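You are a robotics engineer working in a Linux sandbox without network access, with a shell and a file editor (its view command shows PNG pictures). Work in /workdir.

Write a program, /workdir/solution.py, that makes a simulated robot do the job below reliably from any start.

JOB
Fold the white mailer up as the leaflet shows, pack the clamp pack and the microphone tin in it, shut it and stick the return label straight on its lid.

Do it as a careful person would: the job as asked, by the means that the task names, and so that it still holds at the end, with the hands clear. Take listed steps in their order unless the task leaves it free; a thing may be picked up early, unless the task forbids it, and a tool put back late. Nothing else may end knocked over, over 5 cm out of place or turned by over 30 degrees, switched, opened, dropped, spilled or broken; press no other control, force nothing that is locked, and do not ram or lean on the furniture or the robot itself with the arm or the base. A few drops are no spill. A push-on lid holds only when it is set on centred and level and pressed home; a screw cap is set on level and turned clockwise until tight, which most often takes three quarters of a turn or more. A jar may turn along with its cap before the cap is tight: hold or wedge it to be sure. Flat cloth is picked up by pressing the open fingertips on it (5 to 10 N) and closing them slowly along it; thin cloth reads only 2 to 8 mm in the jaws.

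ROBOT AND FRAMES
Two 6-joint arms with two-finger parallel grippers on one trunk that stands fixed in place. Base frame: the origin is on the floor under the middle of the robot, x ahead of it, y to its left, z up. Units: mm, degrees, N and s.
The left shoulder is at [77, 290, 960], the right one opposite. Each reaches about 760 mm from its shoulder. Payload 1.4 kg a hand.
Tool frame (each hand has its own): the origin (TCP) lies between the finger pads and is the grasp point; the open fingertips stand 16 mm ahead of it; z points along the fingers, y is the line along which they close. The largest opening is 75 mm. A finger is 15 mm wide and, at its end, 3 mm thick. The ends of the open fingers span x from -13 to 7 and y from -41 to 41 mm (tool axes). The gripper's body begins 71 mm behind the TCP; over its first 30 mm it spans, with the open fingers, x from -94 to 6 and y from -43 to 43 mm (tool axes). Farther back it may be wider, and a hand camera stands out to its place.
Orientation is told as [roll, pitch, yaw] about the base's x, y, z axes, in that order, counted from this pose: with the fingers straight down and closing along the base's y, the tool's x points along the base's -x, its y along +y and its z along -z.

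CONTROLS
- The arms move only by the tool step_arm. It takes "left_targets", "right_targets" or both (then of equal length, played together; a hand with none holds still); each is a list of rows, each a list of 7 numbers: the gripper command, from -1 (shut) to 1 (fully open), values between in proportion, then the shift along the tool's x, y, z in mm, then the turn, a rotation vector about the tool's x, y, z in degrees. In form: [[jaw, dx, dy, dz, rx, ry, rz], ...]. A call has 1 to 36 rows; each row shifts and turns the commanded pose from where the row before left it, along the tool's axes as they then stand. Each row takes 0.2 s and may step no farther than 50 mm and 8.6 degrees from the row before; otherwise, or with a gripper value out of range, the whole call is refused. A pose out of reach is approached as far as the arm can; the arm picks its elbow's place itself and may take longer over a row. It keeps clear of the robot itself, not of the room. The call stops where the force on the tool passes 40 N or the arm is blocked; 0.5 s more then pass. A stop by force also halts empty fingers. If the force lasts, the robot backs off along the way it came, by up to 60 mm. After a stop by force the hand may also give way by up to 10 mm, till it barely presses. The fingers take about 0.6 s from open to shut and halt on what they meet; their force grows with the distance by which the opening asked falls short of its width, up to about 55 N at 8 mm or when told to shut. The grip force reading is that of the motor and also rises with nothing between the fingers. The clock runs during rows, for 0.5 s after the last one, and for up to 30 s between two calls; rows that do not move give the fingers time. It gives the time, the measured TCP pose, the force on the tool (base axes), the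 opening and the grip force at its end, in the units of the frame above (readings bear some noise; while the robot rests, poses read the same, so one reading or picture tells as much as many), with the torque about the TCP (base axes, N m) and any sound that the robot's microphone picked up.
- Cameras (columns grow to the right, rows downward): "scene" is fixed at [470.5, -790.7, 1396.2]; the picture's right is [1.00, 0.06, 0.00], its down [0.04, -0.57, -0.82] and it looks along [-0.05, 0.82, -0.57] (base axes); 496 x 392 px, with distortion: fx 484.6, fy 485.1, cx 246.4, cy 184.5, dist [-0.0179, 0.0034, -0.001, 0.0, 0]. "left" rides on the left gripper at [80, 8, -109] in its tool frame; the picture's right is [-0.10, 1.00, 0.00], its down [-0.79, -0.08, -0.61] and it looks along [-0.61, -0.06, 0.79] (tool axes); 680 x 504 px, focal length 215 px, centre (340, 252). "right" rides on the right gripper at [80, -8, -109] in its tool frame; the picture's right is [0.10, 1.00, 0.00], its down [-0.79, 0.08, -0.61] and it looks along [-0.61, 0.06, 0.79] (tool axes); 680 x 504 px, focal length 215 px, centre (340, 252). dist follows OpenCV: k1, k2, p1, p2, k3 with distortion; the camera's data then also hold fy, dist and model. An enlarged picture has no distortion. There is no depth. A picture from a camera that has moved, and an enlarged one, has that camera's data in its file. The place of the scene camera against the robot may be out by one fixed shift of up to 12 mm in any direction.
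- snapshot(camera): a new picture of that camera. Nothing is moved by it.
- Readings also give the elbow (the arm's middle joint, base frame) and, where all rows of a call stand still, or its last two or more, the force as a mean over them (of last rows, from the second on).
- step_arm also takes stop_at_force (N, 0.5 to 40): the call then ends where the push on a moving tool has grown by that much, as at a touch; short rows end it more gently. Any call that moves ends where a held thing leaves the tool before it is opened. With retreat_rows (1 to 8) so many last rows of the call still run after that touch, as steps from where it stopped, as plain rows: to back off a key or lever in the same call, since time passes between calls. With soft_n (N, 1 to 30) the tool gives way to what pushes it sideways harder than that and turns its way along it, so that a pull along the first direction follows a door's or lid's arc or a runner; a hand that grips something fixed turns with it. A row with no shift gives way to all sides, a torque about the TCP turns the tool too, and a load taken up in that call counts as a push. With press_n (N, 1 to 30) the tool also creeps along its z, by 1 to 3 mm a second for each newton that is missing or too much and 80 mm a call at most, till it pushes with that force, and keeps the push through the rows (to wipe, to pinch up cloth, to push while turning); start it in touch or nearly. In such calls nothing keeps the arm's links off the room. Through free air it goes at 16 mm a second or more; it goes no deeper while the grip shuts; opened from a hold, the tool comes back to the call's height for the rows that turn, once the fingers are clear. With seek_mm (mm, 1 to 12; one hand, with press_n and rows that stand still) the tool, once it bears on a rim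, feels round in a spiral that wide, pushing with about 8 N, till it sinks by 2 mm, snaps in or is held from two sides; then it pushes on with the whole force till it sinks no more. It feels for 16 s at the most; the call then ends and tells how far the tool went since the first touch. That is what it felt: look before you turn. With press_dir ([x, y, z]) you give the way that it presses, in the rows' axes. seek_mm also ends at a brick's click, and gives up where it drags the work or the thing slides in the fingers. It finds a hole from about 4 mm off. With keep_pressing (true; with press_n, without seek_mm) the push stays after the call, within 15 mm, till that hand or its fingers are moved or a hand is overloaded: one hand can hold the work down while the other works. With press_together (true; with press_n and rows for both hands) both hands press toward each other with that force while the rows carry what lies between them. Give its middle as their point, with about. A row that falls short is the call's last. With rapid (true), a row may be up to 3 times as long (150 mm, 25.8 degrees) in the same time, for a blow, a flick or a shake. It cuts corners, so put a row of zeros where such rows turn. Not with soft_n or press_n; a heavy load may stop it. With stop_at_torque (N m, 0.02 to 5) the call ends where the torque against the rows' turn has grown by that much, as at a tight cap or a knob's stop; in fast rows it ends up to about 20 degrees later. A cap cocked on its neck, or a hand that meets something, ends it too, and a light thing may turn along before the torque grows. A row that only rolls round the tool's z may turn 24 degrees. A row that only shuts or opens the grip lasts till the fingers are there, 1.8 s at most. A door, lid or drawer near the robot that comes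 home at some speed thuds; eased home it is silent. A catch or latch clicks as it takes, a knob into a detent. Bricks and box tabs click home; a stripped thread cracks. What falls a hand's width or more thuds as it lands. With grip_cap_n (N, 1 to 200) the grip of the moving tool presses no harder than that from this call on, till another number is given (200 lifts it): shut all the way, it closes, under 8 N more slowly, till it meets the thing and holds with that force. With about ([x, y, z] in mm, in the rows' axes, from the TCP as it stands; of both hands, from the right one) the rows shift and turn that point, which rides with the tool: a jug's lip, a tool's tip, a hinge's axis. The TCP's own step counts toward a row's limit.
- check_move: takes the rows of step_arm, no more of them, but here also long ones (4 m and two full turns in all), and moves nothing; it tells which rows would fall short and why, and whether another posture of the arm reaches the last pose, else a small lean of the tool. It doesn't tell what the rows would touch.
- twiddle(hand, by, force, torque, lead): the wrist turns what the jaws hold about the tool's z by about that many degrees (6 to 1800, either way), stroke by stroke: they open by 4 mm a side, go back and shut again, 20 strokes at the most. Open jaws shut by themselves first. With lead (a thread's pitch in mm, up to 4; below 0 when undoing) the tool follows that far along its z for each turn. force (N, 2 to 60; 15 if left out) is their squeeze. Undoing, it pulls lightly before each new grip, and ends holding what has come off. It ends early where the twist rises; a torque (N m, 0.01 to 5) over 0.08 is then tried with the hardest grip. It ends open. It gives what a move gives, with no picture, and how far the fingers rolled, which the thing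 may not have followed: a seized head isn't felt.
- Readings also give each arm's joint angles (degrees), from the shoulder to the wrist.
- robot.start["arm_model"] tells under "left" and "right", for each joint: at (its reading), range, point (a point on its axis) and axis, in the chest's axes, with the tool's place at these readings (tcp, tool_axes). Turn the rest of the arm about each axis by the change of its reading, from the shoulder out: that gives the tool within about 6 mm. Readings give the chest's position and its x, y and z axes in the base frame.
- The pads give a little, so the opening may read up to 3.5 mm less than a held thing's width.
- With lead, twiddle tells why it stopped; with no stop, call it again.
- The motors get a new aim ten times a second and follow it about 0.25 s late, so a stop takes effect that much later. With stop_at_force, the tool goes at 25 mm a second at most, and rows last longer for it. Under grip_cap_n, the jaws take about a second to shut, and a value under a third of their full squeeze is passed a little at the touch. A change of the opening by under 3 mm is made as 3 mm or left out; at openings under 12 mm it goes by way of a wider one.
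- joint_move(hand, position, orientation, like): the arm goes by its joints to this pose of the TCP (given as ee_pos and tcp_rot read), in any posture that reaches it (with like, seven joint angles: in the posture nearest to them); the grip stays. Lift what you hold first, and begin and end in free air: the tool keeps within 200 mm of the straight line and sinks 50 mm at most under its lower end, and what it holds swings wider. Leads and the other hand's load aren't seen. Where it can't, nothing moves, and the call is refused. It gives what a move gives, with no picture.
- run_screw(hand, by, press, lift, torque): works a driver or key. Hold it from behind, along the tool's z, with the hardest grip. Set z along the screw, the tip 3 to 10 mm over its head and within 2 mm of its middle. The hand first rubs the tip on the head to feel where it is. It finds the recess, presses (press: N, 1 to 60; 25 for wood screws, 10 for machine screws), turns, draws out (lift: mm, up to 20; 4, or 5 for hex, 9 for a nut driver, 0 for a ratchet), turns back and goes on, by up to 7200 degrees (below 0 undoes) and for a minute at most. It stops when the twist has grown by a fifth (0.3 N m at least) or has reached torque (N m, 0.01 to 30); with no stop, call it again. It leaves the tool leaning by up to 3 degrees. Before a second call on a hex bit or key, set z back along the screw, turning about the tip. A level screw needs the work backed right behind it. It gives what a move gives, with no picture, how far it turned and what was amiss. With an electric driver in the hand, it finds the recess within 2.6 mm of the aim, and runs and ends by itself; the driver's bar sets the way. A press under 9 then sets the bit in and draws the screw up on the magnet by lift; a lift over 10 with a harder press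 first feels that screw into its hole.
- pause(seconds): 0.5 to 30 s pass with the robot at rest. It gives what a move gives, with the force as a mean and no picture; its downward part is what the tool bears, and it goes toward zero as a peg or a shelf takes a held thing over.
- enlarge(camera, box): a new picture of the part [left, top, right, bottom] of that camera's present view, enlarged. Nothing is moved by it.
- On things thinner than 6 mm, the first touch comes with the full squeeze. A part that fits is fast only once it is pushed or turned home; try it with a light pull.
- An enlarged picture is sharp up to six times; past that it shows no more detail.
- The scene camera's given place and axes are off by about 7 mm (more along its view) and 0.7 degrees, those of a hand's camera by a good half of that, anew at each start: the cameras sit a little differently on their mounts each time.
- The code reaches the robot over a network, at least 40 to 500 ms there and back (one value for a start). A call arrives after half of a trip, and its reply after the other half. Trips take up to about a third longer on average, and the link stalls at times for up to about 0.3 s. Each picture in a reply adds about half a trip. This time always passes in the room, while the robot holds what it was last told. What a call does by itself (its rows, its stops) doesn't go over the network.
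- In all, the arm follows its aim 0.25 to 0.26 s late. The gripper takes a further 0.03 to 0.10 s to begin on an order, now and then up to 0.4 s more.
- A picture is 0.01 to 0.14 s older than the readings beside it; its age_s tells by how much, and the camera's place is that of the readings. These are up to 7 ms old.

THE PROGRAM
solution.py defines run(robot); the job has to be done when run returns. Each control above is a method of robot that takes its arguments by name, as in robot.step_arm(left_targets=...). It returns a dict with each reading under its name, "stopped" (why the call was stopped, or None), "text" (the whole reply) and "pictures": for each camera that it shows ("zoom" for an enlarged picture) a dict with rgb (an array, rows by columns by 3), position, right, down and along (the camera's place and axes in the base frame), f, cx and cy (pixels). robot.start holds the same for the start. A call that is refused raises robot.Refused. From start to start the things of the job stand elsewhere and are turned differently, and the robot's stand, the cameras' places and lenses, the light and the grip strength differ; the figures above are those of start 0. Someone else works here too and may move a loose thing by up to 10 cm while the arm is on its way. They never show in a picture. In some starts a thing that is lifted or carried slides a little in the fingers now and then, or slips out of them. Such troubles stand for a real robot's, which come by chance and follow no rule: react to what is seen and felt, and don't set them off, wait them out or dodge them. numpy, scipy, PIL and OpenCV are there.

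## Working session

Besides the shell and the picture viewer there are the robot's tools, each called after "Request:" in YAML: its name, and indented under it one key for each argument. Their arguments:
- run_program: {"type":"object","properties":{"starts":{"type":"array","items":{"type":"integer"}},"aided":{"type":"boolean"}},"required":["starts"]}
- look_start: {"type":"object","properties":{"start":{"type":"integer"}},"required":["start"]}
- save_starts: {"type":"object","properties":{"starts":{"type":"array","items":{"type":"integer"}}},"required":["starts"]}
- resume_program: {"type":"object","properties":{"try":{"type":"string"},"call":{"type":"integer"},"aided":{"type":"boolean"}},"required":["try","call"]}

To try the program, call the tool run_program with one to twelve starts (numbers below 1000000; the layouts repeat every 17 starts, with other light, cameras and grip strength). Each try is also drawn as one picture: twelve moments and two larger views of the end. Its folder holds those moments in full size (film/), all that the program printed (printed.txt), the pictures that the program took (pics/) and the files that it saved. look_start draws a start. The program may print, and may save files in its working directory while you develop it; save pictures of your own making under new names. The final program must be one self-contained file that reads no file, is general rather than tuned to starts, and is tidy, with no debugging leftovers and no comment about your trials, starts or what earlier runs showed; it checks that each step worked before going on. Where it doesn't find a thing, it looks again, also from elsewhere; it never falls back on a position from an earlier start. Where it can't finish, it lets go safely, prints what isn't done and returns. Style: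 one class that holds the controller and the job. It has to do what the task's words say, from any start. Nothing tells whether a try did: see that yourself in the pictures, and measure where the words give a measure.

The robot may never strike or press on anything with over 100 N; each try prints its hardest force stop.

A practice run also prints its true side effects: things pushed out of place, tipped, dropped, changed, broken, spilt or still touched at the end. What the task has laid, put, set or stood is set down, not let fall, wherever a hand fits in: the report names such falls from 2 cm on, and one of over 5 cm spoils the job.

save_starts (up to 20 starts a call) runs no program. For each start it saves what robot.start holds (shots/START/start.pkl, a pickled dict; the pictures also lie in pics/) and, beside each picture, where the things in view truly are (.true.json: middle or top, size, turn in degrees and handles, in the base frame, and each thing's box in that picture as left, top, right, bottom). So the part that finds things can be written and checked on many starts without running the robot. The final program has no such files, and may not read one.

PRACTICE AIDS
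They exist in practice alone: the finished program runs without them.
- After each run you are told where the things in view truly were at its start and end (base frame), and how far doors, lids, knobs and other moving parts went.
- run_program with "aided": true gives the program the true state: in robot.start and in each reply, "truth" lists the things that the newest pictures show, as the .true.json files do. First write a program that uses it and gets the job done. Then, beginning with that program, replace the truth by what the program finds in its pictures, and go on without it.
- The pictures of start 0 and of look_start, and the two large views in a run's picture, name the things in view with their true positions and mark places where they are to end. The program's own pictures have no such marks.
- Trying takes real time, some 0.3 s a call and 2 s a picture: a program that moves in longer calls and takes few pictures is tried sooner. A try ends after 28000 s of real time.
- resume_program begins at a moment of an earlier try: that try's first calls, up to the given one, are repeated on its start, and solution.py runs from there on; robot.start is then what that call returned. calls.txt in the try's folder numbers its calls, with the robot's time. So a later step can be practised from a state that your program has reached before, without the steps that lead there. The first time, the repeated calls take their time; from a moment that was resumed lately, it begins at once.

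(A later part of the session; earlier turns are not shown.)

```bash
cd /workdir; cat dev/fold.py
```

```text
    # ---------------------------------------------------------------- poses in the mailer's frame

    def pose(self, place, R, force=(0, 0, 0), lever=(0, 0, 0)):
        """A pose of the tips from a place and a force in the mailer's axes; the force acts `lever` away from them."""
        force = self.box_R @ np.array(force, float)
        return self.at(*place), R, np.r_[force, np.cross(self.box_R @ np.array(lever, float) / 1000, force)]

    def turned(self, R, w):
        return self.box_R @ turn(*w) @ self.box_R.T @ R

    def slanted(self, hand, outward, back, roll=0.0):
        """The hand leans to its own side and toward the front; its camera faces the front, or with roll 90 that side."""
        return self.box_R @ turn(-SIDE[hand] * outward) @ turn(y=-back) @ turn(z=-SIDE[hand] * roll) @ DOWN

    def roomy(self, near, far):
        """A lean toward the robot, which has to be the less the nearer to it the mailer lies."""
        return np.interp(self.box_p[0], [340, 375], [near, far])

    def aside(self, hand, *rolls):
        """Put the hand out of the way, turned to each of these rolls in turn; with no roll its camera overlooks the mailer."""
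        self.go(hand, *[self.pose((-10, SIDE[hand] * 210, 135), self.slanted(hand, 20, 5, roll)) for roll in rolls], step=40, rest=1)
        self.anchor(hand)

    def outside(self, panel, spot, angles, behind=4.0):
        """Where a fingertip stands that touches the outside of a panel at a spot of the flat blank, and the way it pushes."""
        M, t = self.frame(panel, angles)
        return M @ np.r_[spot, CARD / 2 - behind] + t, M[:, 2]

    def stiffness(self, hand, way):
        """The force per millimetre with which the arm resists a push along this direction."""
        points, axes = self.chain(hand, self.joints(hand))[2:]
        levers = np.cross(axes, (self.tip(hand)[0] - points) / 1000) @ way
        return 1e-3 / (levers ** 2 / STIFFNESS).sum()

    def sweep(self, hand, path, stops, force, most=10.0):
        """Push a panel through these angles, the harder the more the fingertip lags; path(angle) is place, way, orientation."""
        for a, b in zip(stops, stops[1:] + stops[-1:] * 2):
            steps = [path(angle) for angle in np.linspace(a, b, int(abs(b - a) / 12) + 2)[1:]]
            self.go(hand, *[(*self.pose(place, R, force * way), *jaw) for place, way, R, *jaw in steps], step=15, rest=1)
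            way = self.box_R @ steps[-1][1]
            lag = (self.goal[hand][0] - self.tip(hand)[0]) @ way
            if b == stops[-1]: self.say('sweep %.0f %.1fN lag %.0f' % (b, force, lag), hand)  # dev
            if any(np.linalg.norm(self.goal[h][0] - self.tip(h)[0]) > 24 + 8 * (h == hand) for h in HANDS):
                raise RuntimeError('the mailer gave way instead of its crease')
            if b == stops[-1] and lag < 3:
                break
            force = np.clip(force + 0.9 * lag * self.stiffness(hand, way), 0, most)
        return force

    def hold(self, hand, u, v, R, force=18.0, jaw=0.0):
        """Press the mailer to the table with shut fingertips."""
        down = self.touch(hand, *self.pose((u, v, CARD), R, -force * UP))
        self.go(hand, self.pose((u, v, 100), R), down[0], jaw=jaw, rest=1)
        self.settle(hand, *down[0], within=3, tries=1)
        self.confirm(hand)
        self.go(hand, *down[1:])

    def lift(self, hand, height=100.0):
        p, R = self.tip(hand)[0], self.goal[hand][1]
        self.go(hand, (p, R), (np.r_[p[:2], TABLE + height], R))

    # ---------------------------------------------------------------- the flat blank

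    def steer(self, target, press):
        """Slide the flat blank to a place and square to the robot, caged between two fingertips in opposite corners."""
        yaw = turn_of(self.box_R)[2]
        route = self.route(target, np.clip(yaw, -60, 60))
        above, paths, ends = {}, {}, {}
        for h in HANDS:
            flip = SIDE[h] * np.array([1 if (yaw > 0) == (abs(yaw) > 12) else -1, 1, 0])
            places = [self.at(*(flip * c)) for c in ((72, 150, 0), (70, 140, 0), (68, 132, 0), (62, 131, 0))]
            places += [p + R @ (flip * [56, 130, 0]) for p, R in route]
            for lean, roll in product((5, 12, -8, 20, -20, 28, 36, 44), (0, -80 * SIDE[h], 80 * SIDE[h])):
                poses = [(p + [0, 0, 1], self.stance(h, p, lean, 0, roll), press * np.r_[0.55 * unit(p - last + [0, 0, -1e-3])[:2], -1])
                         for p, last in zip(places, places[:1] + places)]
                above[h] = [(poses[0][0] + [0, 0, z], poses[0][1]) for z in (90, 16)]
                if self.reaches(h, above[h] + poses + [(poses[-1][0] + [0, 0, 70], poses[-1][1])]):
                    break
            paths[h], ends[h] = self.touch(h, *poses[0]) + poses[1:], poses[-1]
        self.move(**above, jaw=dict.fromkeys(HANDS, 0), rest=1)
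        for h in HANDS:
            self.settle(h, *above[h][-1], within=2.5)
        self.confirm(*HANDS)
        self.move(**paths, rest=1)
        for _ in range(2):
            self.say('steered', *HANDS)
            lag = {h: (ends[h][0] - self.tip(h)[0]) * [1, 1, 0] for h in HANDS}
            if 4 < max(map(np.linalg.norm, lag.values())) < 45:
                self.move(**{h: [(self.goal[h][0] + lag[h], *ends[h][1:])] for h in HANDS}, step=8, rest=1)
        self.move(**{h: [(self.tip(h)[0] + [0, 0, z], self.goal[h][1]) for z in (0, 12, 70)] for h in HANDS}, rest=1)

    def prise(self, hand, edge, out, camera, tilt=42.0, land=(7.0, 0.0)):
        """Raise a panel that lies on the table: one finger bears on the card past the crease, the other lifts the edge."""
        edge, out, camera = np.r_[edge, 0.0], np.r_[out, 0.0], np.r_[camera, 0.0]
        axis = np.cross(out, UP)

        def on_toe(R, place, angle, force):
            lever = turn(*(angle * axis)) @ (out * OPEN / 2)
            return self.pose(place - lever, self.turned(R, angle * axis), force, lever)

        def on_heel(R, angle, width, press, share=0.9):
            lever = turn(*(angle * axis)) @ (-out * width / 2)
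            return self.pose(edge - width * out + CARD * UP - lever, self.turned(R, angle * axis), -press * UP, share * lever)

        start = edge + land[0] * out + land[1] * camera
        for lean in (0.03, 0.15, 0.25, 0.35):
            R = self.facing(-lean * camera - UP, camera)
            down = self.touch(hand, *on_toe(R, start, -8, -4 * UP))
            down += [on_toe(R, edge - 2 * out, a, -f * UP - out) for a, f in ((-8, 4), (-3, 6))]
            if self.reaches(hand, down + [on_heel(R, -2.3, OPEN, 20, 0.2), on_heel(R, tilt + 1, OPEN, 20), on_heel(R, tilt + 3, OPEN, 0)]):
                break
        self.go(hand, on_toe(R, start + 60 * UP, -8, 0 * UP), down[0], jaw=OPEN, rest=1, grip_cap_n=200)
        self.settle(hand, *down[0], within=1.5, tries=2)
        self.confirm(hand)
        press = min(30, 98 * self.stiffness(hand, UP))
        self.go(hand, *down[1:], on_heel(R, -2.3, OPEN, press, 0.2), step=5)
        self.go(hand, jaw=0, rest=2, grip_cap_n=0.43 * press)
        width = self.width(hand)
        self.say('pinch %.2f %.0fN %.0fN' % (lean, press, self.state[hand + '_grasp_force']), hand)
        self.go(hand, *[on_heel(R, a, width, press) for a in np.r_[4, np.linspace(11, tilt, 5)]], swing=8.3)
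        self.say('tilt %.0fN' % self.state[hand + '_grasp_force'], hand)
        self.go(hand, (*on_heel(R, tilt, OPEN, 8), OPEN), jaw=self.width(hand) + 3, grip_cap_n=200, rest=1)
        p, tilted = on_heel(R, tilt, OPEN, 0)[:2]
        self.go(hand, (p, tilted), (p + 60 * UP, R))

    # ---------------------------------------------------------------- walls and ears

    def raise_front(self):
        self.aside('right', 45)
        self.hold('left', 22, 42, self.slanted('left', 39, 0, 90), 26)
        R = self.slanted('right', 27, self.roomy(0, 8), 85)

        def wall(angle):
            edge, way = self.outside('front', (-109, -45), {'front': angle}, 2)
            face = self.outside('front', (-51.4 - 43, -45), {'front': angle})[0]
            return (edge - [0, 0, 16], unit(way + [0.4, 0, 0]), R) if angle < 75 else (face, way, R)

        self.go('right', self.pose((-105, -50, 70), R), self.pose((-120, -46, 30), R), self.pose((-120, -46, 14), R), jaw=0, rest=1)
        self.go('right', self.pose((-114, -46, 5), R), self.pose(wall(22)[0], R, (1.5, 0, 0)), step=5)
        force = self.sweep('right', wall, [22, 50, 90, 115, 138], 4)
        for force in np.arange(force + 3, 28, 3.5):
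            u, _, z = self.local(self.tip('right')[0])
            place, way, _ = wall(max(135, np.degrees(np.arctan2(z - 1.5, -51.4 - u)) + 9))
            self.go('right', self.pose(place, R, force * way), rest=2)
            self.say('flat %d' % force, 'right')
            if np.linalg.norm(self.state['right_ft_force']) > 29:
                break
        self.go('right', self.pose(place, R, force * way), rest=12)
        self.say('flat', 'right')
        self.go('right', *[self.pose(wall(a)[0], R) for a in np.linspace(145, 76, 6)], step=20)
        self.lift('right')
        self.lift('left')
        self.angle.update({'front': 95, 'left front ear': -42, 'right front ear': -42})

    def tilted(self, hand, place, R, press, back, tilt):
        """The pose of a hand that holds the mailer and has rolled it about the lower edge on that hand's side."""
        place = place + back * unit(UP - self.box_R.T @ R[:, 2])
        edge, roll = np.array([0, SIDE[hand] * 90.0, 0]), (-SIDE[hand] * tilt, 0, 0)
        return self.pose(edge + turn(*roll) @ (place - edge), self.turned(R, roll), -press * UP)

    def by_front(self, hand, angle, press=0.0, back=0.0, tilt=0.0, lean=24.0):
        """The pose of a hand that holds the front wall at this angle."""
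        R = self.turned(self.slanted(hand, lean, 0, 90), (0, angle - 90, 0))
        place = self.outside('front', (-72 - lean / 3, SIDE[hand] * (57 - 0.38 * lean)), {'front': angle}, 0)[0]
        return self.tilted(hand, place, R, press, back, tilt)

    def by_rim(self, hand, angle, press=0.0, back=0.0):
        """The pose of a hand that holds the front wall and keeps out of the way of the lid."""
        return self.by_front(hand, angle, press, back, lean=42)

    def by_ear(self, hand, angle, press=0.0, back=0.0, tilt=0.0, ear=88.0, lean=-38.0):
        """The pose of a hand that holds the back wall at this angle by its ear."""
        R = self.turned(self.slanted(hand, 90 - ear, lean), (0, -angle, 0))
        panel = hand + ' back ear'
        place = self.outside(panel, (81, SIDE[hand] * 104), {'back': angle, panel: ear}, 0)[0]
        return self.tilted(hand, place, R, press, back, tilt)

    def by_side(self, hand, angle=90.0, press=0.0, back=0.0, tilt=0.0):
        """The pose of a hand that holds the double wall on its side."""
        R = self.slanted(hand, 0, 53)
        return self.tilted(hand, np.array([2, SIDE[hand] * 80, 33]), R, press, back, tilt)

    def grip(self, hand, by, angle, jaw=40.0):
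        """Take hold of a panel; by(hand, angle) is the pose for it."""
        way = [by(hand, angle, back=back) for back in (80, 45)]
        self.go(hand, *(way if self.track(hand, way, 40, 8) else way[1:]), jaw=jaw, rest=1)
        self.settle(hand, *by(hand, angle, back=45)[:2], within=3, tries=1)
        if not self.grips:
            self.confirm(hand)
        self.go(hand, by(hand, angle), step=15, rest=1)
        self.clamp(hand, by)

    def clamp(self, hand, by):
        self.go(hand, jaw=0, rest=2)
        self.grips[hand] = by
        self.say('gripped', hand)
        if self.width(hand) < 1:
            raise RuntimeError('the fingers missed the card')

    def carry(self, hand, angle, target):
        """Slide the mailer, which this hand holds, to a place and square to the robot."""
        place = self.local(self.tip(hand)[0])
        self.box_p, self.box_R = target, np.eye(3)
        p, R = self.at(*place), self.grips[hand](hand, angle)[1]
        self.go(hand, (p, R), step=10, rest=1)
        self.settle(hand, p, R, within=4)
        self.box_p = self.box_p + (self.tip(hand)[0] - p) * [1, 1, 0]
        self.say('carried', hand)

    def release(self, hand, angle=90.0):
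        by = self.grips.pop(hand, None)
        if by:
            self.go(hand, by(hand, angle), jaw=30, rest=2)
            self.go(hand, by(hand, angle, back=45), by(hand, angle, back=80))

    def fold_ear(self, hand, end, top=180):
        side, panel = SIDE[hand], '%s %s ear' % (hand, end)
        start = self.angle[panel]
        stances = {'front': ([12, 25, 36, 36, 32], [self.roomy(9, 18), self.roomy(9, 14), 8, -5, -18], [95, 85, 35, 0, 0]),
                   'back': ([33, 33, 34, 34, 25], [3, 3, 3, 6, 10], [0, 0, 0, 0, 0])}[end]

        def ear(angle, behind=5.0):
            R = self.slanted(hand, *[np.interp(angle, [-40, 0, 60, 110, 160], a) for a in stances])
            return *self.outside(panel, (80 if end == 'back' else -73, side * 116), {**self.angle, panel: angle}, behind), R

        p, _, R = ear(start, 16)
        away = -self.box_R.T @ R[:, 2]
        self.go(hand, self.pose(p + 40 * away + 65 * UP, R), self.pose(p + 40 * away + 15 * UP, R), self.pose(p, R), jaw=0)
        self.sweep(hand, ear, [start] + [a for a in (10, 60, 120, 160) if a > start + 25] + [top], 1.5, 4)
        p, way, R = ear(top)
        away = -self.box_R.T @ R[:, 2]
        self.go(hand, self.pose(p, R), self.pose(p - 12 * way, R), self.pose(p - 15 * way + 75 * away, R))
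        self.angle[panel] = 92

    def crease_ear(self, hand, holder):
        """Bend a back ear up, which the holder offers by tilting the mailer."""
        def astride(lean, v, z, jaw):
            return *self.pose((80, SIDE[hand] * v, z), self.slanted(hand, lean, 10)), jaw

        by_ear = partial(self.by_ear, lean=10)
        self.go(holder, self.by_front(holder, 90, 1, tilt=18), rest=1)
        self.go(hand, astride(45, 160, 130, OPEN), astride(50, 138, 84, OPEN), rest=1)
        self.go(hand, astride(50, 118, 60, OPEN), astride(50, 96, 54, OPEN), step=12)
        self.go(hand, astride(45, 98, 56, 0), step=1, rest=3)
        self.say('pinched', hand)
        self.move(**{holder: [self.by_front(holder, 90, 3)], hand: [by_ear(hand, 0, ear=70)]}, step=10, swing=4, rest=1)
        self.go(hand, by_ear(hand, 0, 1, ear=102), rest=1)
        self.say('bent', hand)
        self.go(hand, by_ear(hand, 0, ear=75), by_ear(hand, 0, ear=55))
        self.go(hand, by_ear(hand, 0, ear=55), jaw=30, rest=1)
        self.go(hand, by_ear(hand, 0, back=70, ear=55))
        self.angle[hand + ' back ear'] = 52

    def lift_back(self, hand):
        """Raise the back wall by an ear; from flat the wrist needs two grips for it."""
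        start = self.angle['back']
        if start < 18:
            by_ear = partial(self.by_ear, lean=np.interp(self.box_p[0], [350, 385], [-8, 0]))
            self.grip(hand, by_ear, start, 36)
            self.go(hand, *[by_ear(hand, a, 3, ear=90) for a in np.linspace(start, 60, 8)], rest=1)
            self.say('lifted', hand)
            start = 27
            self.go(hand, *[by_ear(hand, a, ear=90) for a in np.linspace(52, start, 4)])
            self.go(hand, jaw=30, rest=2)
            self.go(hand, self.by_ear(hand, start), rest=1)
            self.clamp(hand, self.by_ear)
        else:
            self.grip(hand, self.by_ear, start, 36)
        self.go(hand, *[self.by_ear(hand, a, 3) for a in np.linspace(start, 85, 8)], rest=1)
        self.angle['back'] = 85
        self.say('swung', hand)

    def roll_side(self, hand, tilt):
        """Raise a side wall from below, while the other hand tilts the mailer, and roll its inner wall over the ears."""
        side, holder = SIDE[hand], OTHER[hand]
        by = self.grips[holder]

        def fingers(v, z, lean, jaw, force=(0, 0), finger=1, u=-9):
            """One fingertip (1: the inner, -1: the outer) stands at v and z."""
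            place = np.array([u, side * v, z]) + finger * (turn(-side * lean) @ [0, side, 0]) * jaw / 2
            R = self.turned(self.slanted(hand, lean, np.interp(v, [105, 170], [30, 15])), (0, 0, 1.5 * side * min(lean, 0)))
            return *self.pose(place, R, (0, side * force[0], force[1])), jaw

        def flap(outer, top, lean, jaw, force):
            p, way = self.outside(hand + ' inner', (0, side * 186), {hand + ' outer': outer, hand + ' top': top}, 3)
            return fingers(side * p[1], p[2], lean, jaw, force * way[1:] * [side, 1], u=-16)

        def astride(top, inner, reach, low, force):
            """The outer fingertip leans on the outer wall, `low` above the table; the other bears on the inner wall."""
            angles = {hand + ' outer': 90, hand + ' top': top, hand + ' inner': inner}
            p = self.outside(hand + ' inner', (0, side * (147.1 + reach)), angles, 1.5)[0]
            across, up = 85 - side * p[1], p[2] - low
            return fingers(85, low, np.degrees(np.arctan2(up, across)), np.hypot(across, up), force, -1)

        end = 295 * np.array([np.cos(np.radians(tilt - 2)), np.sin(np.radians(tilt - 2))]) - [90, 0]
        self.go(holder, by(holder, 94, 4), by(holder, 94, 4, tilt=tilt), rest=1)
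        self.say('tilted', holder)
        under = [fingers(end[0] + v, end[1] + z, 50, 0, u=-16) for v, z in ((34, 40), (22, -26), (-18, -34))]
        self.go(hand, *under, step=20)
        self.say('under', hand)
        self.move(**{holder: [by(holder, 85, 7)], hand: [fingers(*((175, 28) if tilt < 15 else (140, 56)), 50, 0, (-0.5, 0.5), u=-16)]},
                  step=8, swing=4, rest=1)
        self.say('down', hand)
        self.go(hand, fingers(132, 62, 50, 0, (-1, 1), u=-16), fingers(104, 90, 52, 0, (-1, 1), u=-16), flap(88, 20, 55, 10, 1.5), step=15)
        self.go(holder, by(holder, 92, 7))
        self.angle.update({'back': 90, hand + ' outer': 88, hand + ' top': 20, hand + ' inner': 15})
        self.say('a', hand)
        self.see([self.view(hand)], hand + ' outer')
        if self.angle[hand + ' outer'] < 50:
            raise RuntimeError('the side wall has not come up')
        self.go(hand, flap(90, 35, 58, 60, 2.5), astride(35, 18, 38, 34, (-4, -2)), step=10, rest=1)
        self.say('b', hand)
        self.go(hand, astride(60, 25, 28, 37, (-3, -4)), astride(85, 20, 18, 40, (-2, -6)), swing=3, rest=2)
        self.say('d', hand)
        self.go(hand, astride(90, 40, 30, 33, (-2, -3)), fingers(88, 25, -8, 33, (-1, -1), -1), swing=4, rest=1)
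        self.say('f', hand)
        self.go(hand, fingers(88, 24, -8, 24, (-1, 0), -1), fingers(88, 24, -7, 14, (-1, 0), -1), fingers(86, 24, -2, 10, (0, 0), -1),
                swing=1, rest=2)
        self.say('i', hand)
        self.go(hand, fingers(85, 24, 3, 10, (0, -8), -1), swing=3, rest=2)
        self.say('j', hand)
        self.angle.update({hand + ' outer': 90, hand + ' top': 84, hand + ' inner': 96})

    def squeeze(self, hand):
        """Squeeze a double wall till its tab stands over the slot."""
        self.go(hand, self.pose((-9, SIDE[hand] * 80, 24), self.slanted(hand, 1, 30)), jaw=0, rest=4, grip_cap_n=22)
        self.say('squeezed', hand)
        self.go(hand, jaw=30, rest=2, grip_cap_n=200)
        self.say('open', hand)

    def press_home(self, hand):
        """Press on the top of a double wall, so that its tab goes home in the slot."""
        side, R = SIDE[hand], self.slanted(hand, 52, 25)
        self.go(hand, self.pose((-9, side * 68, 95), R), jaw=0, rest=1)
        self.go(hand, *self.touch(hand, *self.pose((-9, side * 66, 60), R, (0, 0, -12))), jaw=0, rest=3)
        self.say('pressed', hand)
        self.lift(hand, 110)

    # ---------------------------------------------------------------- the lid

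    def by_wing(self, hand, angle, press=0.0, back=0.0):
        """The pose of a hand that holds a wing of the upright lid at this angle."""
        R = self.turned(self.slanted(hand, 52, 0, 90), (0, 0, SIDE[hand] * angle))
        place = self.outside(hand + ' wing', (163, SIDE[hand] * 92), {'back': 90, hand + ' wing': angle}, 0)[0]
        return self.tilted(hand, place, R, press, back, 0)

    def by_flap(self, hand, angle, press=0.0, back=0.0):
        """The pose of a hand that holds the tuck flap of the upright lid at this angle; the lid leans back as it bends."""
        lid = -0.14 * angle
        R = self.turned(self.slanted(hand, 30, 0, 90), (0, -angle - lid, 0))
        place = self.outside('flap', (225, SIDE[hand] * 46), {'back': 90, 'lid': lid, 'flap': angle}, 0)[0]
        return self.tilted(hand, place, R, press, back, 0)

    def crease(self, hand, by, angle):
        """Take a flat panel between the fingers, bend it to this angle and let it spring back."""
        self.grip(hand, by, 0, 50)
        self.go(hand, *[by(hand, a) for a in np.linspace(0, angle, 10)], rest=1)
        self.say('bent', hand)
        self.go(hand, *[by(hand, a) for a in np.linspace(angle - 10, angle / 2, 4)])
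        self.release(hand, angle / 2)

    def fold_wing(self, hand):
        """Push a creased wing round with the front finger, the other being behind the lid, and pinch it flat."""
        side = SIDE[hand]

        def finger(u, v, jaw, force=0.0):
            return *self.pose((u + jaw / 2, side * v, 110), self.slanted(hand, np.interp(v, [50, 100], [64, 52]), 0, 90), (0, -side * force, 0)), jaw

        p, R = finger(26, 120, 44)[:2]
        self.go(hand, (p + self.box_R @ [-5, side * 25, 35], R), finger(26, 120, 44), jaw=44, rest=1)
        self.settle(hand, p, R, within=2.5, tries=2)
        self.go(hand, finger(24, 85, 44, 0.5), finger(23, 65, 42, 2.5), finger(26, 45, 34, 2.5), step=12, rest=1)
        self.say('pushed', hand)
        self.go(hand, finger(38, 36, 20, 1), finger(48, 34, 0), step=4, rest=3)
        self.say('flat', hand)
        self.go(hand, finger(30, 42, 30), finger(28, 70, 34), finger(28, 120, 34), step=15)
        self.go(hand, (p + self.box_R @ [0, side * 40, 45], R))
        self.angle[hand + ' wing'] = 91

    def back_up(self, hand):
        """Stand two fingertips behind the back wall, the lower one on the table, so that the mailer cannot slide away."""
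        side, R = SIDE[hand], self.slanted(hand, 45, 0)
        lever = np.array([0, side * 20.0, -20])
        place = np.array([64, side * 25, 2]) - lever
        self.go(hand, self.pose((90, side * 150, 120), R), self.pose((78, side * 12, 45), R), jaw=56, rest=1)
        self.settle(hand, self.at(*place) + 8 * UP, R, within=1.5, tries=2)
        self.go(hand, *self.touch(hand, *self.pose(self.local(self.goal[hand][0]) - 8 * UP, R, -8 * UP, lever))[2:], rest=1)
        self.say('block', hand)

    def corner(self, hand, lid, flap, pitch, jaw):
        """The pose with the front fingertip on the tuck flap and the other one behind or on the lid."""
        place = self.outside('flap', (245.5, 0), {'back': 90, 'lid': lid, 'flap': flap}, 1.5)[0] + turn(y=-pitch) @ [jaw / 2, 0, 2]
        return *self.pose(place, self.turned(self.slanted(hand, 34, 0, 90), (0, -pitch, 0))), jaw

    def fold_flap(self, hand):
        """Push the creased flap down till it makes a corner with the lid, and pinch that corner."""
        start = np.array([self.angle['lid'], self.angle['flap'], max(self.angle['lid'] - 8, 0)])
        lid = max(start[0] - 8, 20)
        end = np.array([lid, TUCK_BEND - 2, lid - 24])
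        p, R = self.corner(hand, *start, TUCK_JAW + 15)[:2]
        self.go(hand, (p + self.box_R @ [0, SIDE[hand] * 120, 25], R), (p + 25 * UP, R), jaw=TUCK_JAW + 15, rest=1)
        self.settle(hand, p + 15 * UP, R, within=2)
        self.confirm(hand)
        self.guide(hand, [self.corner(hand, *step, TUCK_JAW + 15) for step in np.linspace(start, end, 8)]
                   + [self.corner(hand, *end, TUCK_JAW + spare) for spare in (15, 7, 0)])
        self.angle.update({'lid': lid, 'flap': TUCK_BEND})
        self.say('pinched', hand)

    def lead_in(self, hand):
        """Lower the lid by that corner, the wrist turning with it, and watch that the flap passes inside the front wall."""
        place, jaw, aim, flap = (self.box_p, self.box_R), TUCK_JAW, self.angle['lid'], 0
        while True:
            self.see([self.view(hand)], 'lid', 'flap', play=24)
            self.say('lid %d' % aim, hand)
            lid = self.angle['lid']
            flap = max(self.angle['flap'], flap - 4) if lid > 58 else self.angle['flap']
            if lid > 64 and flap > 98 and self.tip(hand)[0][2] < TABLE + 90:
                return
            if flap < (96 if lid > 58 else 80) or aim > 76:
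                raise RuntimeError('the flap does not go into the mailer')
            if flap < np.interp(lid, [30, 45, 55, 62], [106, TUCK_BEND, TUCK_BEND, 102]):
                jaw -= 3
            steps = aim + np.array([5, 10] if lid < 42 else [3] if lid > 50 and flap < 104 else [4])
            self.box_p, self.box_R = place
            self.guide(hand, [self.corner(hand, step, TUCK_BEND + 4, step - 24, jaw) for step in steps])
            self.angle.update({'lid': lid + steps[-1] - aim, 'flap': flap})
            aim = steps[-1]

    def on_lid(self, hand, angle, press=0.0):
        place = self.outside('lid', (158.6, SIDE[hand] * 42), {'back': 90, 'lid': angle}, 2)[0]
        return self.pose(place, self.slanted(hand, 30, 8), -press * UP)

    def press_lid(self, hand, other=None):
        """Set the fingertips on the lid, so that the other hand can let go of it, and press it home."""
        p, R, load = self.on_lid(hand, self.angle['lid'], 4)
        self.go(hand, (p + self.box_R @ [10, SIDE[hand] * 20, 50], R), *self.touch(hand, p, R, load), jaw=0, rest=1)
        self.say('taken', hand)
        if other:
            p, R = self.tip(other)[0], self.goal[other][1]
            self.go(other, (p - 15 * R[:, 2], R, [], 45), (p - 45 * R[:, 2] + 35 * UP, R), step=10)
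        for press in (6, 10, 15):
            self.go(hand, self.on_lid(hand, 90, press), step=5, rest=2)
            self.say('press', hand)
        self.lift(hand, 130)
        self.angle.update({'lid': 90, 'flap': 88})
```

Request:
run_program:
  starts: [138,140,146,148,149,152]
  aided: true

```text
start 138: the program ran to its end; ended at 1004 s after 652 calls; force stops 0; side effects: none; picture: runs/093_start138/film.png
truly, at the start (base frame, mm): white mailer middle [449.0, 70.0, 741.0], turned -39.0 degrees; clamp pack middle [466.0, 389.0, 752.0], turned 70.0 degrees; white mailer inside top [451.0, 73.0, 743.0], turned -39.0 degrees; microphone tin middle [379.0, 428.0, 752.0], turned 66.0 degrees; return label middle [463.0, -249.0, 815.0], turned -74.0 degrees; white mailer left front ear middle [320.0, 73.0, 741.0], turned to -0.0 degrees (shut 90.0, open 0.0); white mailer front wall middle [398.0, 8.0, 741.0], turned to 0.0 degrees (shut 90.0, open 0.0); white mailer right front ear middle [479.0, -56.0, 741.0], turned to -0.0 degrees (shut 90.0, open 0.0); white mailer left outer wall middle [362.0, 140.0, 741.0], turned to -0.0 degrees (shut 90.0, open 0.0); white mailer left wall top middle [337.0, 161.0, 741.0], turned to -0.0 degrees (shut 90.0, open 0.0); white mailer left inner wall middle [313.0, 180.0, 741.0], turned to -0.0 degrees (shut 90.0, open 0.0); loan tray middle [422.0, 409.0, 744.0], turned 66.0 degrees; label feeder middle [502.0, -238.0, 777.0], turned -74.0 degrees; white mailer right outer wall middle [536.0, -1.0, 741.0], turned to -0.0 degrees (shut 90.0, open 0.0); white mailer right wall top middle [560.0, -21.0, 741.0], turned to -0.0 degrees (shut 90.0, open 0.0); white mailer left back ear middle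 [419.0, 195.0, 741.0], turned to 0.0 degrees (shut 90.0, open 0.0)
truly, at the end (base frame, mm): white mailer middle [405.0, 52.0, 741.0], turned -82.0 degrees; clamp pack middle [402.0, 21.0, 751.0], turned 8.0 degrees; white mailer inside top [409.0, 52.0, 743.0], turned -82.0 degrees; microphone tin middle [398.0, 78.0, 751.0], turned 52.0 degrees; return label middle [402.0, 59.0, 798.0], turned -81.0 degrees; white mailer left wall top middle [393.0, 131.0, 799.0], turned to 88.5 degrees (shut 90.0, open 0.0); loan tray middle [423.0, 409.0, 744.0], turned 66.0 degrees; white mailer left front ear middle [364.0, 127.0, 769.0], turned to 89.4 degrees (shut 90.0, open 0.0); white mailer left outer wall middle [393.0, 135.0, 770.0], turned to 89.5 degrees (shut 90.0, open 0.0); white mailer left inner wall middle [394.0, 128.0, 771.0], turned to 90.7 degrees (shut 90.0, open 0.0); white mailer left lid wing middle [396.0, 123.0, 776.0], turned to 90.8 degrees (shut 90.0, open 0.0); label feeder middle [502.0, -238.0, 777.0], turned -74.0 degrees; white mailer lid middle [405.0, 52.0, 796.0], turned to 91.5 degrees (shut 90.0, open 0.0); white mailer front wall middle [353.0, 45.0, 770.0], turned to 89.3 degrees (shut 90.0, open 0.0); white mailer tuck flap middle [356.0, 45.0, 769.0], turned to 88.0 degrees (shut 90.0, open 0.0); white mailer right wall top middle [416.0, -27.0, 799.0], turned to 81.3 degrees (shut 90.0, open 0.0)
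truly, parts that move: white mailer left front ear turns from 90 (shut) to 0 (open) degrees: -0 at the start, -76.9 to 172 on the way, 89.4 at the end; white mailer front wall turns from 90 (shut) to 0 (open) degrees: 0 at the start, -0.1 to 160.6 on the way, 89.3 at the end; white mailer right front ear turns from 90 (shut) to 0 (open) degrees: -0 at the start, -76.9 to 172 on the way, 89.5 at the end; white mailer left outer wall turns from 90 (shut) to 0 (open) degrees: -0 at the start, -0.1 to 90.5 on the way, 89.5 at the end; white mailer left wall top turns from 90 (shut) to 0 (open) degrees: -0 at the start, -0 to 98.7 on the way, 88.5 at the end; white mailer left inner wall turns from 90 (shut) to 0 (open) degrees: -0 at the start, -0 to 105.9 on the way, 90.7 at the end; white mailer right outer wall turns from 90 (shut) to 0 (open) degrees: -0 at the start, -0 to 90.5 on the way, 89.6 at the end; white mailer right wall top turns from 90 (shut) to 0 (open) degrees: -0 at the start, -0 to 99.3 on the way, 81.3 at the end

start 140: the program ran to its end; ended at 875 s after 471 calls; force stops 0; side effects: none; picture: runs/093_start140/film.png
truly, at the start (base frame, mm): white mailer middle [419.0, -56.0, 741.0], turned -113.0 degrees; clamp pack middle [552.0, 277.0, 752.0], turned -140.0 degrees; white mailer inside top [423.0, -58.0, 743.0], turned -113.0 degrees; microphone tin middle [608.0, 199.0, 752.0], turned -144.0 degrees; return label middle [565.0, -445.0, 815.0], turned -76.0 degrees; white mailer right inner wall middle [350.0, -217.0, 741.0], turned to -0.0 degrees (shut 90.0, open 0.0); white mailer right wall top middle [362.0, -188.0, 741.0], turned to -0.0 degrees (shut 90.0, open 0.0); white mailer right outer wall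 middle [375.0, -159.0, 741.0], turned to -0.0 degrees (shut 90.0, open 0.0); white mailer right front ear middle [306.0, -119.0, 741.0], turned to -0.0 degrees (shut 90.0, open 0.0); white mailer right back ear middle [451.0, -181.0, 741.0], turned to 0.0 degrees (shut 90.0, open 0.0); white mailer front wall middle [346.0, -25.0, 741.0], turned to 0.0 degrees (shut 90.0, open 0.0); white mailer right lid wing middle [528.0, -204.0, 741.0], turned to 0.0 degrees (shut 90.0, open 0.0); white mailer back wall middle [493.0, -88.0, 741.0], turned to -0.0 degrees (shut 90.0, open 0.0); white mailer lid middle [564.0, -119.0, 741.0], turned to -0.0 degrees (shut 90.0, open 0.0); white mailer left front ear middle [387.0, 69.0, 741.0], turned to -0.0 degrees (shut 90.0, open 0.0); white mailer left outer wall middle [463.0, 47.0, 741.0], turned to -0.0 degrees (shut 90.0, open 0.0)
truly, at the end (base frame, mm): white mailer middle [426.0, -3.0, 741.0], turned -128.0 degrees; clamp pack middle [552.0, 277.0, 752.0], turned -140.0 degrees; white mailer inside top [429.0, -5.0, 743.0], turned -128.0 degrees; microphone tin middle [608.0, 199.0, 752.0], turned -144.0 degrees; return label middle [565.0, -445.0, 815.0], turned -76.0 degrees; white mailer right inner wall middle [318.0, -140.0, 749.0], turned to 0.3 degrees (shut 90.0, open 0.0); white mailer right lid wing middle [467.0, -153.0, 820.0], turned to 1.2 degrees (shut 90.0, open 0.0); white mailer right wall top middle [337.0, -116.0, 746.0], turned to 0.7 degrees (shut 90.0, open 0.0); white mailer right back ear middle [418.0, -100.0, 777.0], turned to 85.2 degrees (shut 90.0, open 0.0); white mailer right outer wall middle [357.0, -91.0, 744.0], turned to 4.1 degrees (shut 90.0, open 0.0); white mailer right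 front ear middle [355.0, -45.0, 769.0], turned to 95.6 degrees (shut 90.0, open 0.0); white mailer left front ear middle [451.0, 76.0, 769.0], turned to 97.2 degrees (shut 90.0, open 0.0); white mailer left inner wall middle [484.0, 70.0, 800.0], turned to 62.5 degrees (shut 90.0, open 0.0); white mailer front wall middle [386.0, 29.0, 770.0], turned to 88.9 degrees (shut 90.0, open 0.0); white mailer left wall top middle [501.0, 91.0, 788.0], turned to 50.7 degrees (shut 90.0, open 0.0); white mailer left outer wall middle [490.0, 77.0, 763.0], turned to 49.6 degrees (shut 90.0, open 0.0)
truly, parts that move: white mailer right inner wall turns from 90 (shut) to 0 (open) degrees: -0 at the start, -0 to 0.4 on the way, 0.3 at the end; white mailer right wall top turns from 90 (shut) to 0 (open) degrees: -0 at the start, -0 to 0.9 on the way, 0.7 at the end; white mailer right outer wall turns from 90 (shut) to 0 (open) degrees: -0 at the start, -0 to 16.7 on the way, 4.1 at the end; white mailer right front ear turns from 90 (shut) to 0 (open) degrees: -0 at the start, -78.9 to 172 on the way, 95.6 at the end; white mailer right back ear turns from 90 (shut) to 0 (open) degrees: 0 at the start, 0 to 171.9 on the way, 85.2 at the end; white mailer front wall turns from 90 (shut) to 0 (open) degrees: 0 at the start, 0 to 161.6 on the way, 88.9 at the end; white mailer right lid wing turns from 90 (shut) to 0 (open) degrees: 0 at the start, 0 to 1.3 on the way, 1.2 at the end; white mailer back wall turns from 90 (shut) to 0 (open) degrees: -0 at the start, -0.5 to 92.1 on the way, 46.9 at the end
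trouble: a pose is out of reach
Stopped: a pose is out of reach. Not done: fold the mailer up, pack the clamp pack, pack the microphone tin, shut the mailer, stick the label on.

start 146: the program ran to its end; ended at 585 s after 408 calls; force stops 0; side effects: none; picture: runs/093_start146/film.png
truly, at the start (base frame, mm): white mailer middle [249.0, 96.0, 741.0], turned -105.0 degrees; clamp pack middle [449.0, 230.0, 752.0], turned -3.0 degrees; white mailer inside top [253.0, 95.0, 743.0], turned -105.0 degrees; microphone tin middle [461.0, 325.0, 752.0], turned -7.0 degrees; return label middle [330.0, -317.0, 815.0], turned -68.0 degrees; white mailer right back ear middle [299.0, -23.0, 741.0], turned to 0.0 degrees (shut 90.0, open 0.0); white mailer left inner wall middle [293.0, 265.0, 741.0], turned to -0.0 degrees (shut 90.0, open 0.0); white mailer right outer wall middle [221.0, -13.0, 741.0], turned to -0.0 degrees (shut 90.0, open 0.0); white mailer left wall top middle [285.0, 235.0, 741.0], turned to -0.0 degrees (shut 90.0, open 0.0); white mailer right wall top middle [213.0, -43.0, 741.0], turned to -0.0 degrees (shut 90.0, open 0.0); white mailer right inner wall middle [205.0, -73.0, 741.0], turned to -0.0 degrees (shut 90.0, open 0.0); white mailer left outer wall middle [277.0, 204.0, 741.0], turned to -0.0 degrees (shut 90.0, open 0.0); white mailer left back ear middle [351.0, 175.0, 741.0], turned to 0.0 degrees (shut 90.0, open 0.0); white mailer right lid wing middle [379.0, -34.0, 741.0], turned to 0.0 degrees (shut 90.0, open 0.0); white mailer back wall middle [326.0, 76.0, 741.0], turned to -0.0 degrees (shut 90.0, open 0.0); loan tray middle [455.0, 277.0, 744.0], turned -7.0 degrees
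truly, at the end (base frame, mm): white mailer middle [478.0, -36.0, 741.0], turned -109.0 degrees; clamp pack middle [458.0, 229.0, 752.0], turned 0.0 degrees; white mailer inside top [482.0, -38.0, 743.0], turned -109.0 degrees; microphone tin middle [464.0, 325.0, 752.0], turned -3.0 degrees; return label middle [330.0, -317.0, 815.0], turned -68.0 degrees; label feeder middle [367.0, -302.0, 777.0], turned -68.0 degrees; white mailer right inner wall middle [422.0, -202.0, 749.0], turned to 0.3 degrees (shut 90.0, open 0.0); loan tray middle [462.0, 277.0, 744.0], turned -3.0 degrees; white mailer right lid wing middle [500.0, -142.0, 849.0], turned to 1.3 degrees (shut 90.0, open 0.0); white mailer right wall top middle [432.0, -173.0, 746.0], turned to 0.3 degrees (shut 90.0, open 0.0); white mailer right front ear middle [426.0, -101.0, 768.0], turned to 96.6 degrees (shut 90.0, open 0.0); white mailer right outer wall middle [442.0, -143.0, 744.0], turned to 4.5 degrees (shut 90.0, open 0.0); white mailer right back ear middle [480.0, -123.0, 769.0], turned to 86.1 degrees (shut 90.0, open 0.0); white mailer tuck flap middle [533.0, -55.0, 923.0], turned to -0.0 degrees (shut 90.0, open 0.0); white mailer lid middle [530.0, -54.0, 848.0], turned to 0.2 degrees (shut 90.0, open 0.0); white lead middle [590.0, -276.0, 743.0]
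truly, parts that move: white mailer right back ear turns from 90 (shut) to 0 (open) degrees: 0 at the start, 0 to 172 on the way, 86.1 at the end; white mailer left inner wall turns from 90 (shut) to 0 (open) degrees: -0 at the start, -0 to 105.6 on the way, 93.9 at the end; white mailer right outer wall turns from 90 (shut) to 0 (open) degrees: -0 at the start, -0 to 16.8 on the way, 4.5 at the end; white mailer left wall top turns from 90 (shut) to 0 (open) degrees: -0 at the start, -0 to 99.2 on the way, 85.4 at the end; white mailer right wall top turns from 90 (shut) to 0 (open) degrees: -0 at the start, -0 to 1.1 on the way, 0.3 at the end; white mailer right inner wall turns from 90 (shut) to 0 (open) degrees: -0 at the start, -0 to 0.6 on the way, 0.3 at the end; white mailer left outer wall turns from 90 (shut) to 0 (open) degrees: -0 at the start, -0 to 90.6 on the way, 89.5 at the end; white mailer left back ear turns from 90 (shut) to 0 (open) degrees: 0 at the start, 0 to 172 on the way, 89.4 at the end
Stopped: a pose is out of reach. Not done: fold the mailer up, pack the clamp pack, pack the microphone tin, shut the mailer, stick the label on.

start 148: the program ran to its end; ended at 1027 s after 668 calls; force stops 1, the hardest at 40 N; side effects: none; picture: runs/093_start148/film.png
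truly, at the start (base frame, mm): white mailer middle [379.0, 10.0, 741.0], turned -55.0 degrees; clamp pack middle [443.0, 332.0, 752.0], turned 57.0 degrees; white mailer inside top [382.0, 12.0, 743.0], turned -55.0 degrees; microphone tin middle [366.0, 389.0, 752.0], turned 53.0 degrees; return label middle [355.0, -312.0, 815.0], turned -97.0 degrees; white mailer left inner wall middle [278.0, 153.0, 741.0], turned to -0.0 degrees (shut 90.0, open 0.0); white mailer left wall top middle [296.0, 127.0, 741.0], turned to -0.0 degrees (shut 90.0, open 0.0); white mailer left outer wall middle [314.0, 101.0, 741.0], turned to -0.0 degrees (shut 90.0, open 0.0); white mailer front wall middle [314.0, -36.0, 741.0], turned to 0.0 degrees (shut 90.0, open 0.0); white mailer left back ear middle [384.0, 139.0, 741.0], turned to 0.0 degrees (shut 90.0, open 0.0); white mailer left front ear middle [256.0, 48.0, 741.0], turned to -0.0 degrees (shut 90.0, open 0.0); white mailer right front ear middle [374.0, -119.0, 741.0], turned to -0.0 degrees (shut 90.0, open 0.0); white mailer left lid wing middle [455.0, 177.0, 741.0], turned to 0.0 degrees (shut 90.0, open 0.0); white mailer right outer wall middle [443.0, -82.0, 741.0], turned to -0.0 degrees (shut 90.0, open 0.0); white mailer back wall middle [444.0, 56.0, 741.0], turned to -0.0 degrees (shut 90.0, open 0.0); white mailer right wall top middle [462.0, -108.0, 741.0], turned to -0.0 degrees (shut 90.0, open 0.0)
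truly, at the end (base frame, mm): white mailer middle [396.0, 29.0, 741.0], turned -91.0 degrees; clamp pack middle [388.0, -1.0, 751.0], turned 0.0 degrees; white mailer inside top [400.0, 29.0, 743.0], turned -91.0 degrees; microphone tin middle [392.0, 58.0, 751.0], turned 35.0 degrees; return label middle [358.0, -310.0, 815.0], turned -97.0 degrees; label feeder middle [395.0, -316.0, 777.0], turned -96.0 degrees; loan tray middle [405.0, 360.0, 744.0], turned 53.0 degrees; white mailer left wall top middle [397.0, 109.0, 799.0], turned to 80.1 degrees (shut 90.0, open 0.0); white mailer left front ear middle [368.0, 110.0, 769.0], turned to 89.5 degrees (shut 90.0, open 0.0); white mailer left outer wall middle [397.0, 113.0, 770.0], turned to 89.6 degrees (shut 90.0, open 0.0); white mailer left inner wall middle [397.0, 106.0, 772.0], turned to 99.0 degrees (shut 90.0, open 0.0); white mailer left lid wing middle [398.0, 101.0, 776.0], turned to 90.9 degrees (shut 90.0, open 0.0); white mailer right wall top middle [395.0, -51.0, 799.0], turned to 83.2 degrees (shut 90.0, open 0.0); white mailer front wall middle [344.0, 30.0, 770.0], turned to 89.2 degrees (shut 90.0, open 0.0); white mailer lid middle [396.0, 29.0, 796.0], turned to 91.4 degrees (shut 90.0, open 0.0); white mailer tuck flap middle [347.0, 30.0, 769.0], turned to 88.1 degrees (shut 90.0, open 0.0)
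truly, parts that move: white mailer left inner wall turns from 90 (shut) to 0 (open) degrees: -0 at the start, -0 to 106.5 on the way, 99 at the end; white mailer left wall top turns from 90 (shut) to 0 (open) degrees: -0 at the start, -0 to 98.2 on the way, 80.1 at the end; white mailer left outer wall turns from 90 (shut) to 0 (open) degrees: -0 at the start, -0.1 to 90.6 on the way, 89.6 at the end; white mailer front wall turns from 90 (shut) to 0 (open) degrees: 0 at the start, 0 to 161.5 on the way, 89.2 at the end; white mailer left back ear turns from 90 (shut) to 0 (open) degrees: 0 at the start, 0 to 172 on the way, 89.5 at the end; white mailer left front ear turns from 90 (shut) to 0 (open) degrees: -0 at the start, -78.9 to 172 on the way, 89.5 at the end; white mailer right front ear turns from 90 (shut) to 0 (open) degrees: -0 at the start, -78.9 to 172 on the way, 89.4 at the end; white mailer left lid wing turns from 90 (shut) to 0 (open) degrees: 0 at the start, 0 to 172 on the way, 90.9 at the end
trouble: a pose is out of reach
trouble: stopped in row 1 (right hand): the force on the tool passed its limit at 40 N (the readings are from after the stop); the commanded pose is now the measured one
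trouble: a pose is out of reach
trouble: a pose is out of reach
Stopped: the label is not straight on the shut lid. Not done: stick the label on.

start 149: the program ran to its end; ended at 1053 s after 667 calls; force stops 0; side effects: none; picture: runs/093_start149/film.png
truly, at the start (base frame, mm): white mailer middle [373.0, -50.0, 741.0], turned -129.0 degrees; clamp pack middle [486.0, 287.0, 752.0], turned 93.0 degrees; white mailer inside top [377.0, -53.0, 743.0], turned -129.0 degrees; microphone tin middle [390.0, 289.0, 752.0], turned 89.0 degrees; return label middle [417.0, -395.0, 815.0], turned -69.0 degrees; white mailer right back ear middle [370.0, -179.0, 741.0], turned to 0.0 degrees (shut 90.0, open 0.0); white mailer right outer wall middle [303.0, -137.0, 741.0], turned to -0.0 degrees (shut 90.0, open 0.0); white mailer right wall top middle [282.0, -162.0, 741.0], turned to -0.0 degrees (shut 90.0, open 0.0); white mailer left front ear middle [377.0, 79.0, 741.0], turned to -0.0 degrees (shut 90.0, open 0.0); white mailer right inner wall middle [263.0, -186.0, 741.0], turned to -0.0 degrees (shut 90.0, open 0.0); white mailer right lid wing middle [438.0, -223.0, 741.0], turned to 0.0 degrees (shut 90.0, open 0.0); white mailer back wall middle [436.0, -101.0, 741.0], turned to -0.0 degrees (shut 90.0, open 0.0); white mailer front wall middle [312.0, 0.0, 741.0], turned to 0.0 degrees (shut 90.0, open 0.0); white mailer right front ear middle [248.0, -80.0, 741.0], turned to -0.0 degrees (shut 90.0, open 0.0); white mailer lid middle [496.0, -151.0, 741.0], turned to -0.0 degrees (shut 90.0, open 0.0); white mailer left outer wall middle [444.0, 36.0, 741.0], turned to -0.0 degrees (shut 90.0, open 0.0)
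truly, at the end (base frame, mm): white mailer middle [404.0, 48.0, 741.0], turned -84.0 degrees; clamp pack middle [404.0, 26.0, 751.0], turned 96.0 degrees; white mailer inside top [408.0, 49.0, 743.0], turned -84.0 degrees; microphone tin middle [401.0, 82.0, 751.0], turned 107.0 degrees; return label middle [405.0, 48.0, 798.0], turned -83.0 degrees; label feeder middle [455.0, -381.0, 777.0], turned -68.0 degrees; white mailer left wall top middle [395.0, 128.0, 799.0], turned to 83.6 degrees (shut 90.0, open 0.0); loan tray middle [438.0, 288.0, 744.0], turned 89.0 degrees; white mailer left front ear middle [366.0, 125.0, 769.0], turned to 89.4 degrees (shut 90.0, open 0.0); white mailer left outer wall middle [395.0, 131.0, 770.0], turned to 89.5 degrees (shut 90.0, open 0.0); white mailer left inner wall middle [395.0, 124.0, 772.0], turned to 95.6 degrees (shut 90.0, open 0.0); white mailer left lid wing middle [397.0, 120.0, 776.0], turned to 90.7 degrees (shut 90.0, open 0.0); white mailer lid middle [404.0, 48.0, 796.0], turned to 91.5 degrees (shut 90.0, open 0.0); white mailer front wall middle [352.0, 43.0, 770.0], turned to 89.3 degrees (shut 90.0, open 0.0); white mailer tuck flap middle [355.0, 43.0, 769.0], turned to 88.0 degrees (shut 90.0, open 0.0); white mailer right wall top middle [412.0, -31.0, 799.0], turned to 82.5 degrees (shut 90.0, open 0.0)
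truly, parts that move: white mailer right back ear turns from 90 (shut) to 0 (open) degrees: 0 at the start, 0 to 172 on the way, 89.5 at the end; white mailer right outer wall turns from 90 (shut) to 0 (open) degrees: -0 at the start, -0 to 90.4 on the way, 89.6 at the end; white mailer right wall top turns from 90 (shut) to 0 (open) degrees: -0 at the start, -0 to 99.2 on the way, 82.5 at the end; white mailer left front ear turns from 90 (shut) to 0 (open) degrees: -0 at the start, -77.7 to 172 on the way, 89.4 at the end; white mailer right inner wall turns from 90 (shut) to 0 (open) degrees: -0 at the start, -0 to 99.8 on the way, 96.7 at the end; white mailer right lid wing turns from 90 (shut) to 0 (open) degrees: 0 at the start, 0 to 172 on the way, 91.2 at the end; white mailer back wall turns from 90 (shut) to 0 (open) degrees: -0 at the start, -0.1 to 91.4 on the way, 91.2 at the end; white mailer front wall turns from 90 (shut) to 0 (open) degrees: 0 at the start, 0 to 160.9 on the way, 89.3 at the end
trouble: the flap does not go into the mailer

start 152: the program ran to its end; ended at 428 s after 359 calls; force stops 0; side effects: none; picture: runs/093_start152/film.png
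truly, at the start (base frame, mm): white mailer middle [272.0, 2.0, 741.0], turned -67.0 degrees; clamp pack middle [346.0, 419.0, 752.0], turned 162.0 degrees; white mailer inside top [276.0, 4.0, 743.0], turned -67.0 degrees; microphone tin middle [310.0, 330.0, 752.0], turned 158.0 degrees; return label middle [298.0, -301.0, 815.0], turned -88.0 degrees; white mailer left lid wing middle [381.0, 150.0, 741.0], turned to 0.0 degrees (shut 90.0, open 0.0); white mailer left back ear middle [304.0, 127.0, 741.0], turned to 0.0 degrees (shut 90.0, open 0.0); white mailer left inner wall middle [203.0, 163.0, 741.0], turned to -0.0 degrees (shut 90.0, open 0.0); white mailer left wall top middle [215.0, 134.0, 741.0], turned to -0.0 degrees (shut 90.0, open 0.0); white mailer left outer wall middle [228.0, 105.0, 741.0], turned to -0.0 degrees (shut 90.0, open 0.0); loan tray middle [328.0, 375.0, 744.0], turned 158.0 degrees; white mailer right outer wall middle [317.0, -101.0, 741.0], turned to -0.0 degrees (shut 90.0, open 0.0); white mailer front wall middle [199.0, -29.0, 741.0], turned to 0.0 degrees (shut 90.0, open 0.0); white mailer right front ear middle [241.0, -123.0, 741.0], turned to -0.0 degrees (shut 90.0, open 0.0); white mailer lid middle [418.0, 65.0, 741.0], turned to -0.0 degrees (shut 90.0, open 0.0); white mailer right wall top middle [329.0, -130.0, 741.0], turned to -0.0 degrees (shut 90.0, open 0.0)
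truly, at the end (base frame, mm): white mailer middle [322.0, -9.0, 742.0], turned -89.0 degrees; clamp pack middle [346.0, 419.0, 752.0], turned 162.0 degrees; white mailer inside top [326.0, -9.0, 743.0], turned -89.0 degrees; microphone tin middle [310.0, 330.0, 752.0], turned 158.0 degrees; return label middle [298.0, -301.0, 815.0], turned -88.0 degrees; label feeder middle [338.0, -299.0, 777.0], turned -88.0 degrees; loan tray middle [328.0, 375.0, 744.0], turned 158.0 degrees; white mailer right inner wall middle [326.0, -183.0, 742.0], turned to -0.0 degrees (shut 90.0, open 0.0); white mailer left inner wall middle [319.0, 166.0, 742.0], turned to 0.0 degrees (shut 90.0, open 0.0); white mailer right wall top middle [325.0, -152.0, 742.0], turned to -0.0 degrees (shut 90.0, open 0.0); white mailer right front ear middle [254.0, -107.0, 766.0], turned to -41.8 degrees (shut 90.0, open 0.0); white mailer left wall top middle [319.0, 135.0, 742.0], turned to 0.0 degrees (shut 90.0, open 0.0); white mailer left front ear middle [250.0, 86.0, 766.0], turned to -41.7 degrees (shut 90.0, open 0.0); white mailer right outer wall middle [325.0, -121.0, 742.0], turned to 0.0 degrees (shut 90.0, open 0.0); white mailer left outer wall middle [320.0, 103.0, 742.0], turned to 0.1 degrees (shut 90.0, open 0.0); white mailer left back ear middle [399.0, 95.0, 742.0], turned to 0.3 degrees (shut 90.0, open 0.0)
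truly, parts that move: white mailer left lid wing turns from 90 (shut) to 0 (open) degrees: 0 at the start, 0 to 0.1 on the way, 0.1 at the end; white mailer left back ear turns from 90 (shut) to 0 (open) degrees: 0 at the start, 0 to 0.6 on the way, 0.3 at the end; white mailer left inner wall turns from 90 (shut) to 0 (open) degrees: -0 at the start, -0 to -0 on the way, 0 at the end; white mailer left wall top turns from 90 (shut) to 0 (open) degrees: -0 at the start, -0 to -0 on the way, 0 at the end; white mailer left outer wall turns from 90 (shut) to 0 (open) degrees: -0 at the start, -0 to 0.4 on the way, 0.1 at the end; white mailer right outer wall turns from 90 (shut) to 0 (open) degrees: -0 at the start, -0 to 0.2 on the way, 0 at the end; white mailer front wall turns from 90 (shut) to 0 (open) degrees: 0 at the start, 0 to 160.6 on the way, 81.8 at the end; white mailer right front ear turns from 90 (shut) to 0 (open) degrees: -0 at the start, -77 to 0.3 on the way, -41.8 at the end
trouble: right hand out of reach, approached as far as the arm can: row 1 (row 1: the arm would meet the other arm; short by 28.0 mm and 0.0 degrees)
trouble: right hand out of reach, approached as far as the arm can: row 17 (row 17: the arm would meet the other arm; short by 13.0 mm and 0.0 degrees)
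trouble: right hand out of reach, approached as far as the arm can: row 17 (row 17: the arm would meet the other arm; short by 16.0 mm and 0.0 degrees)
trouble: right hand out of reach, approached as far as the arm can: row 17 (row 17: the arm would meet the other arm; short by 15.0 mm and 0.0 degrees)
Stopped: the right front ear is not folded. Not done: fold the mailer up, pack the clamp pack, pack the microphone tin, shut the mailer, stick the label on.
```

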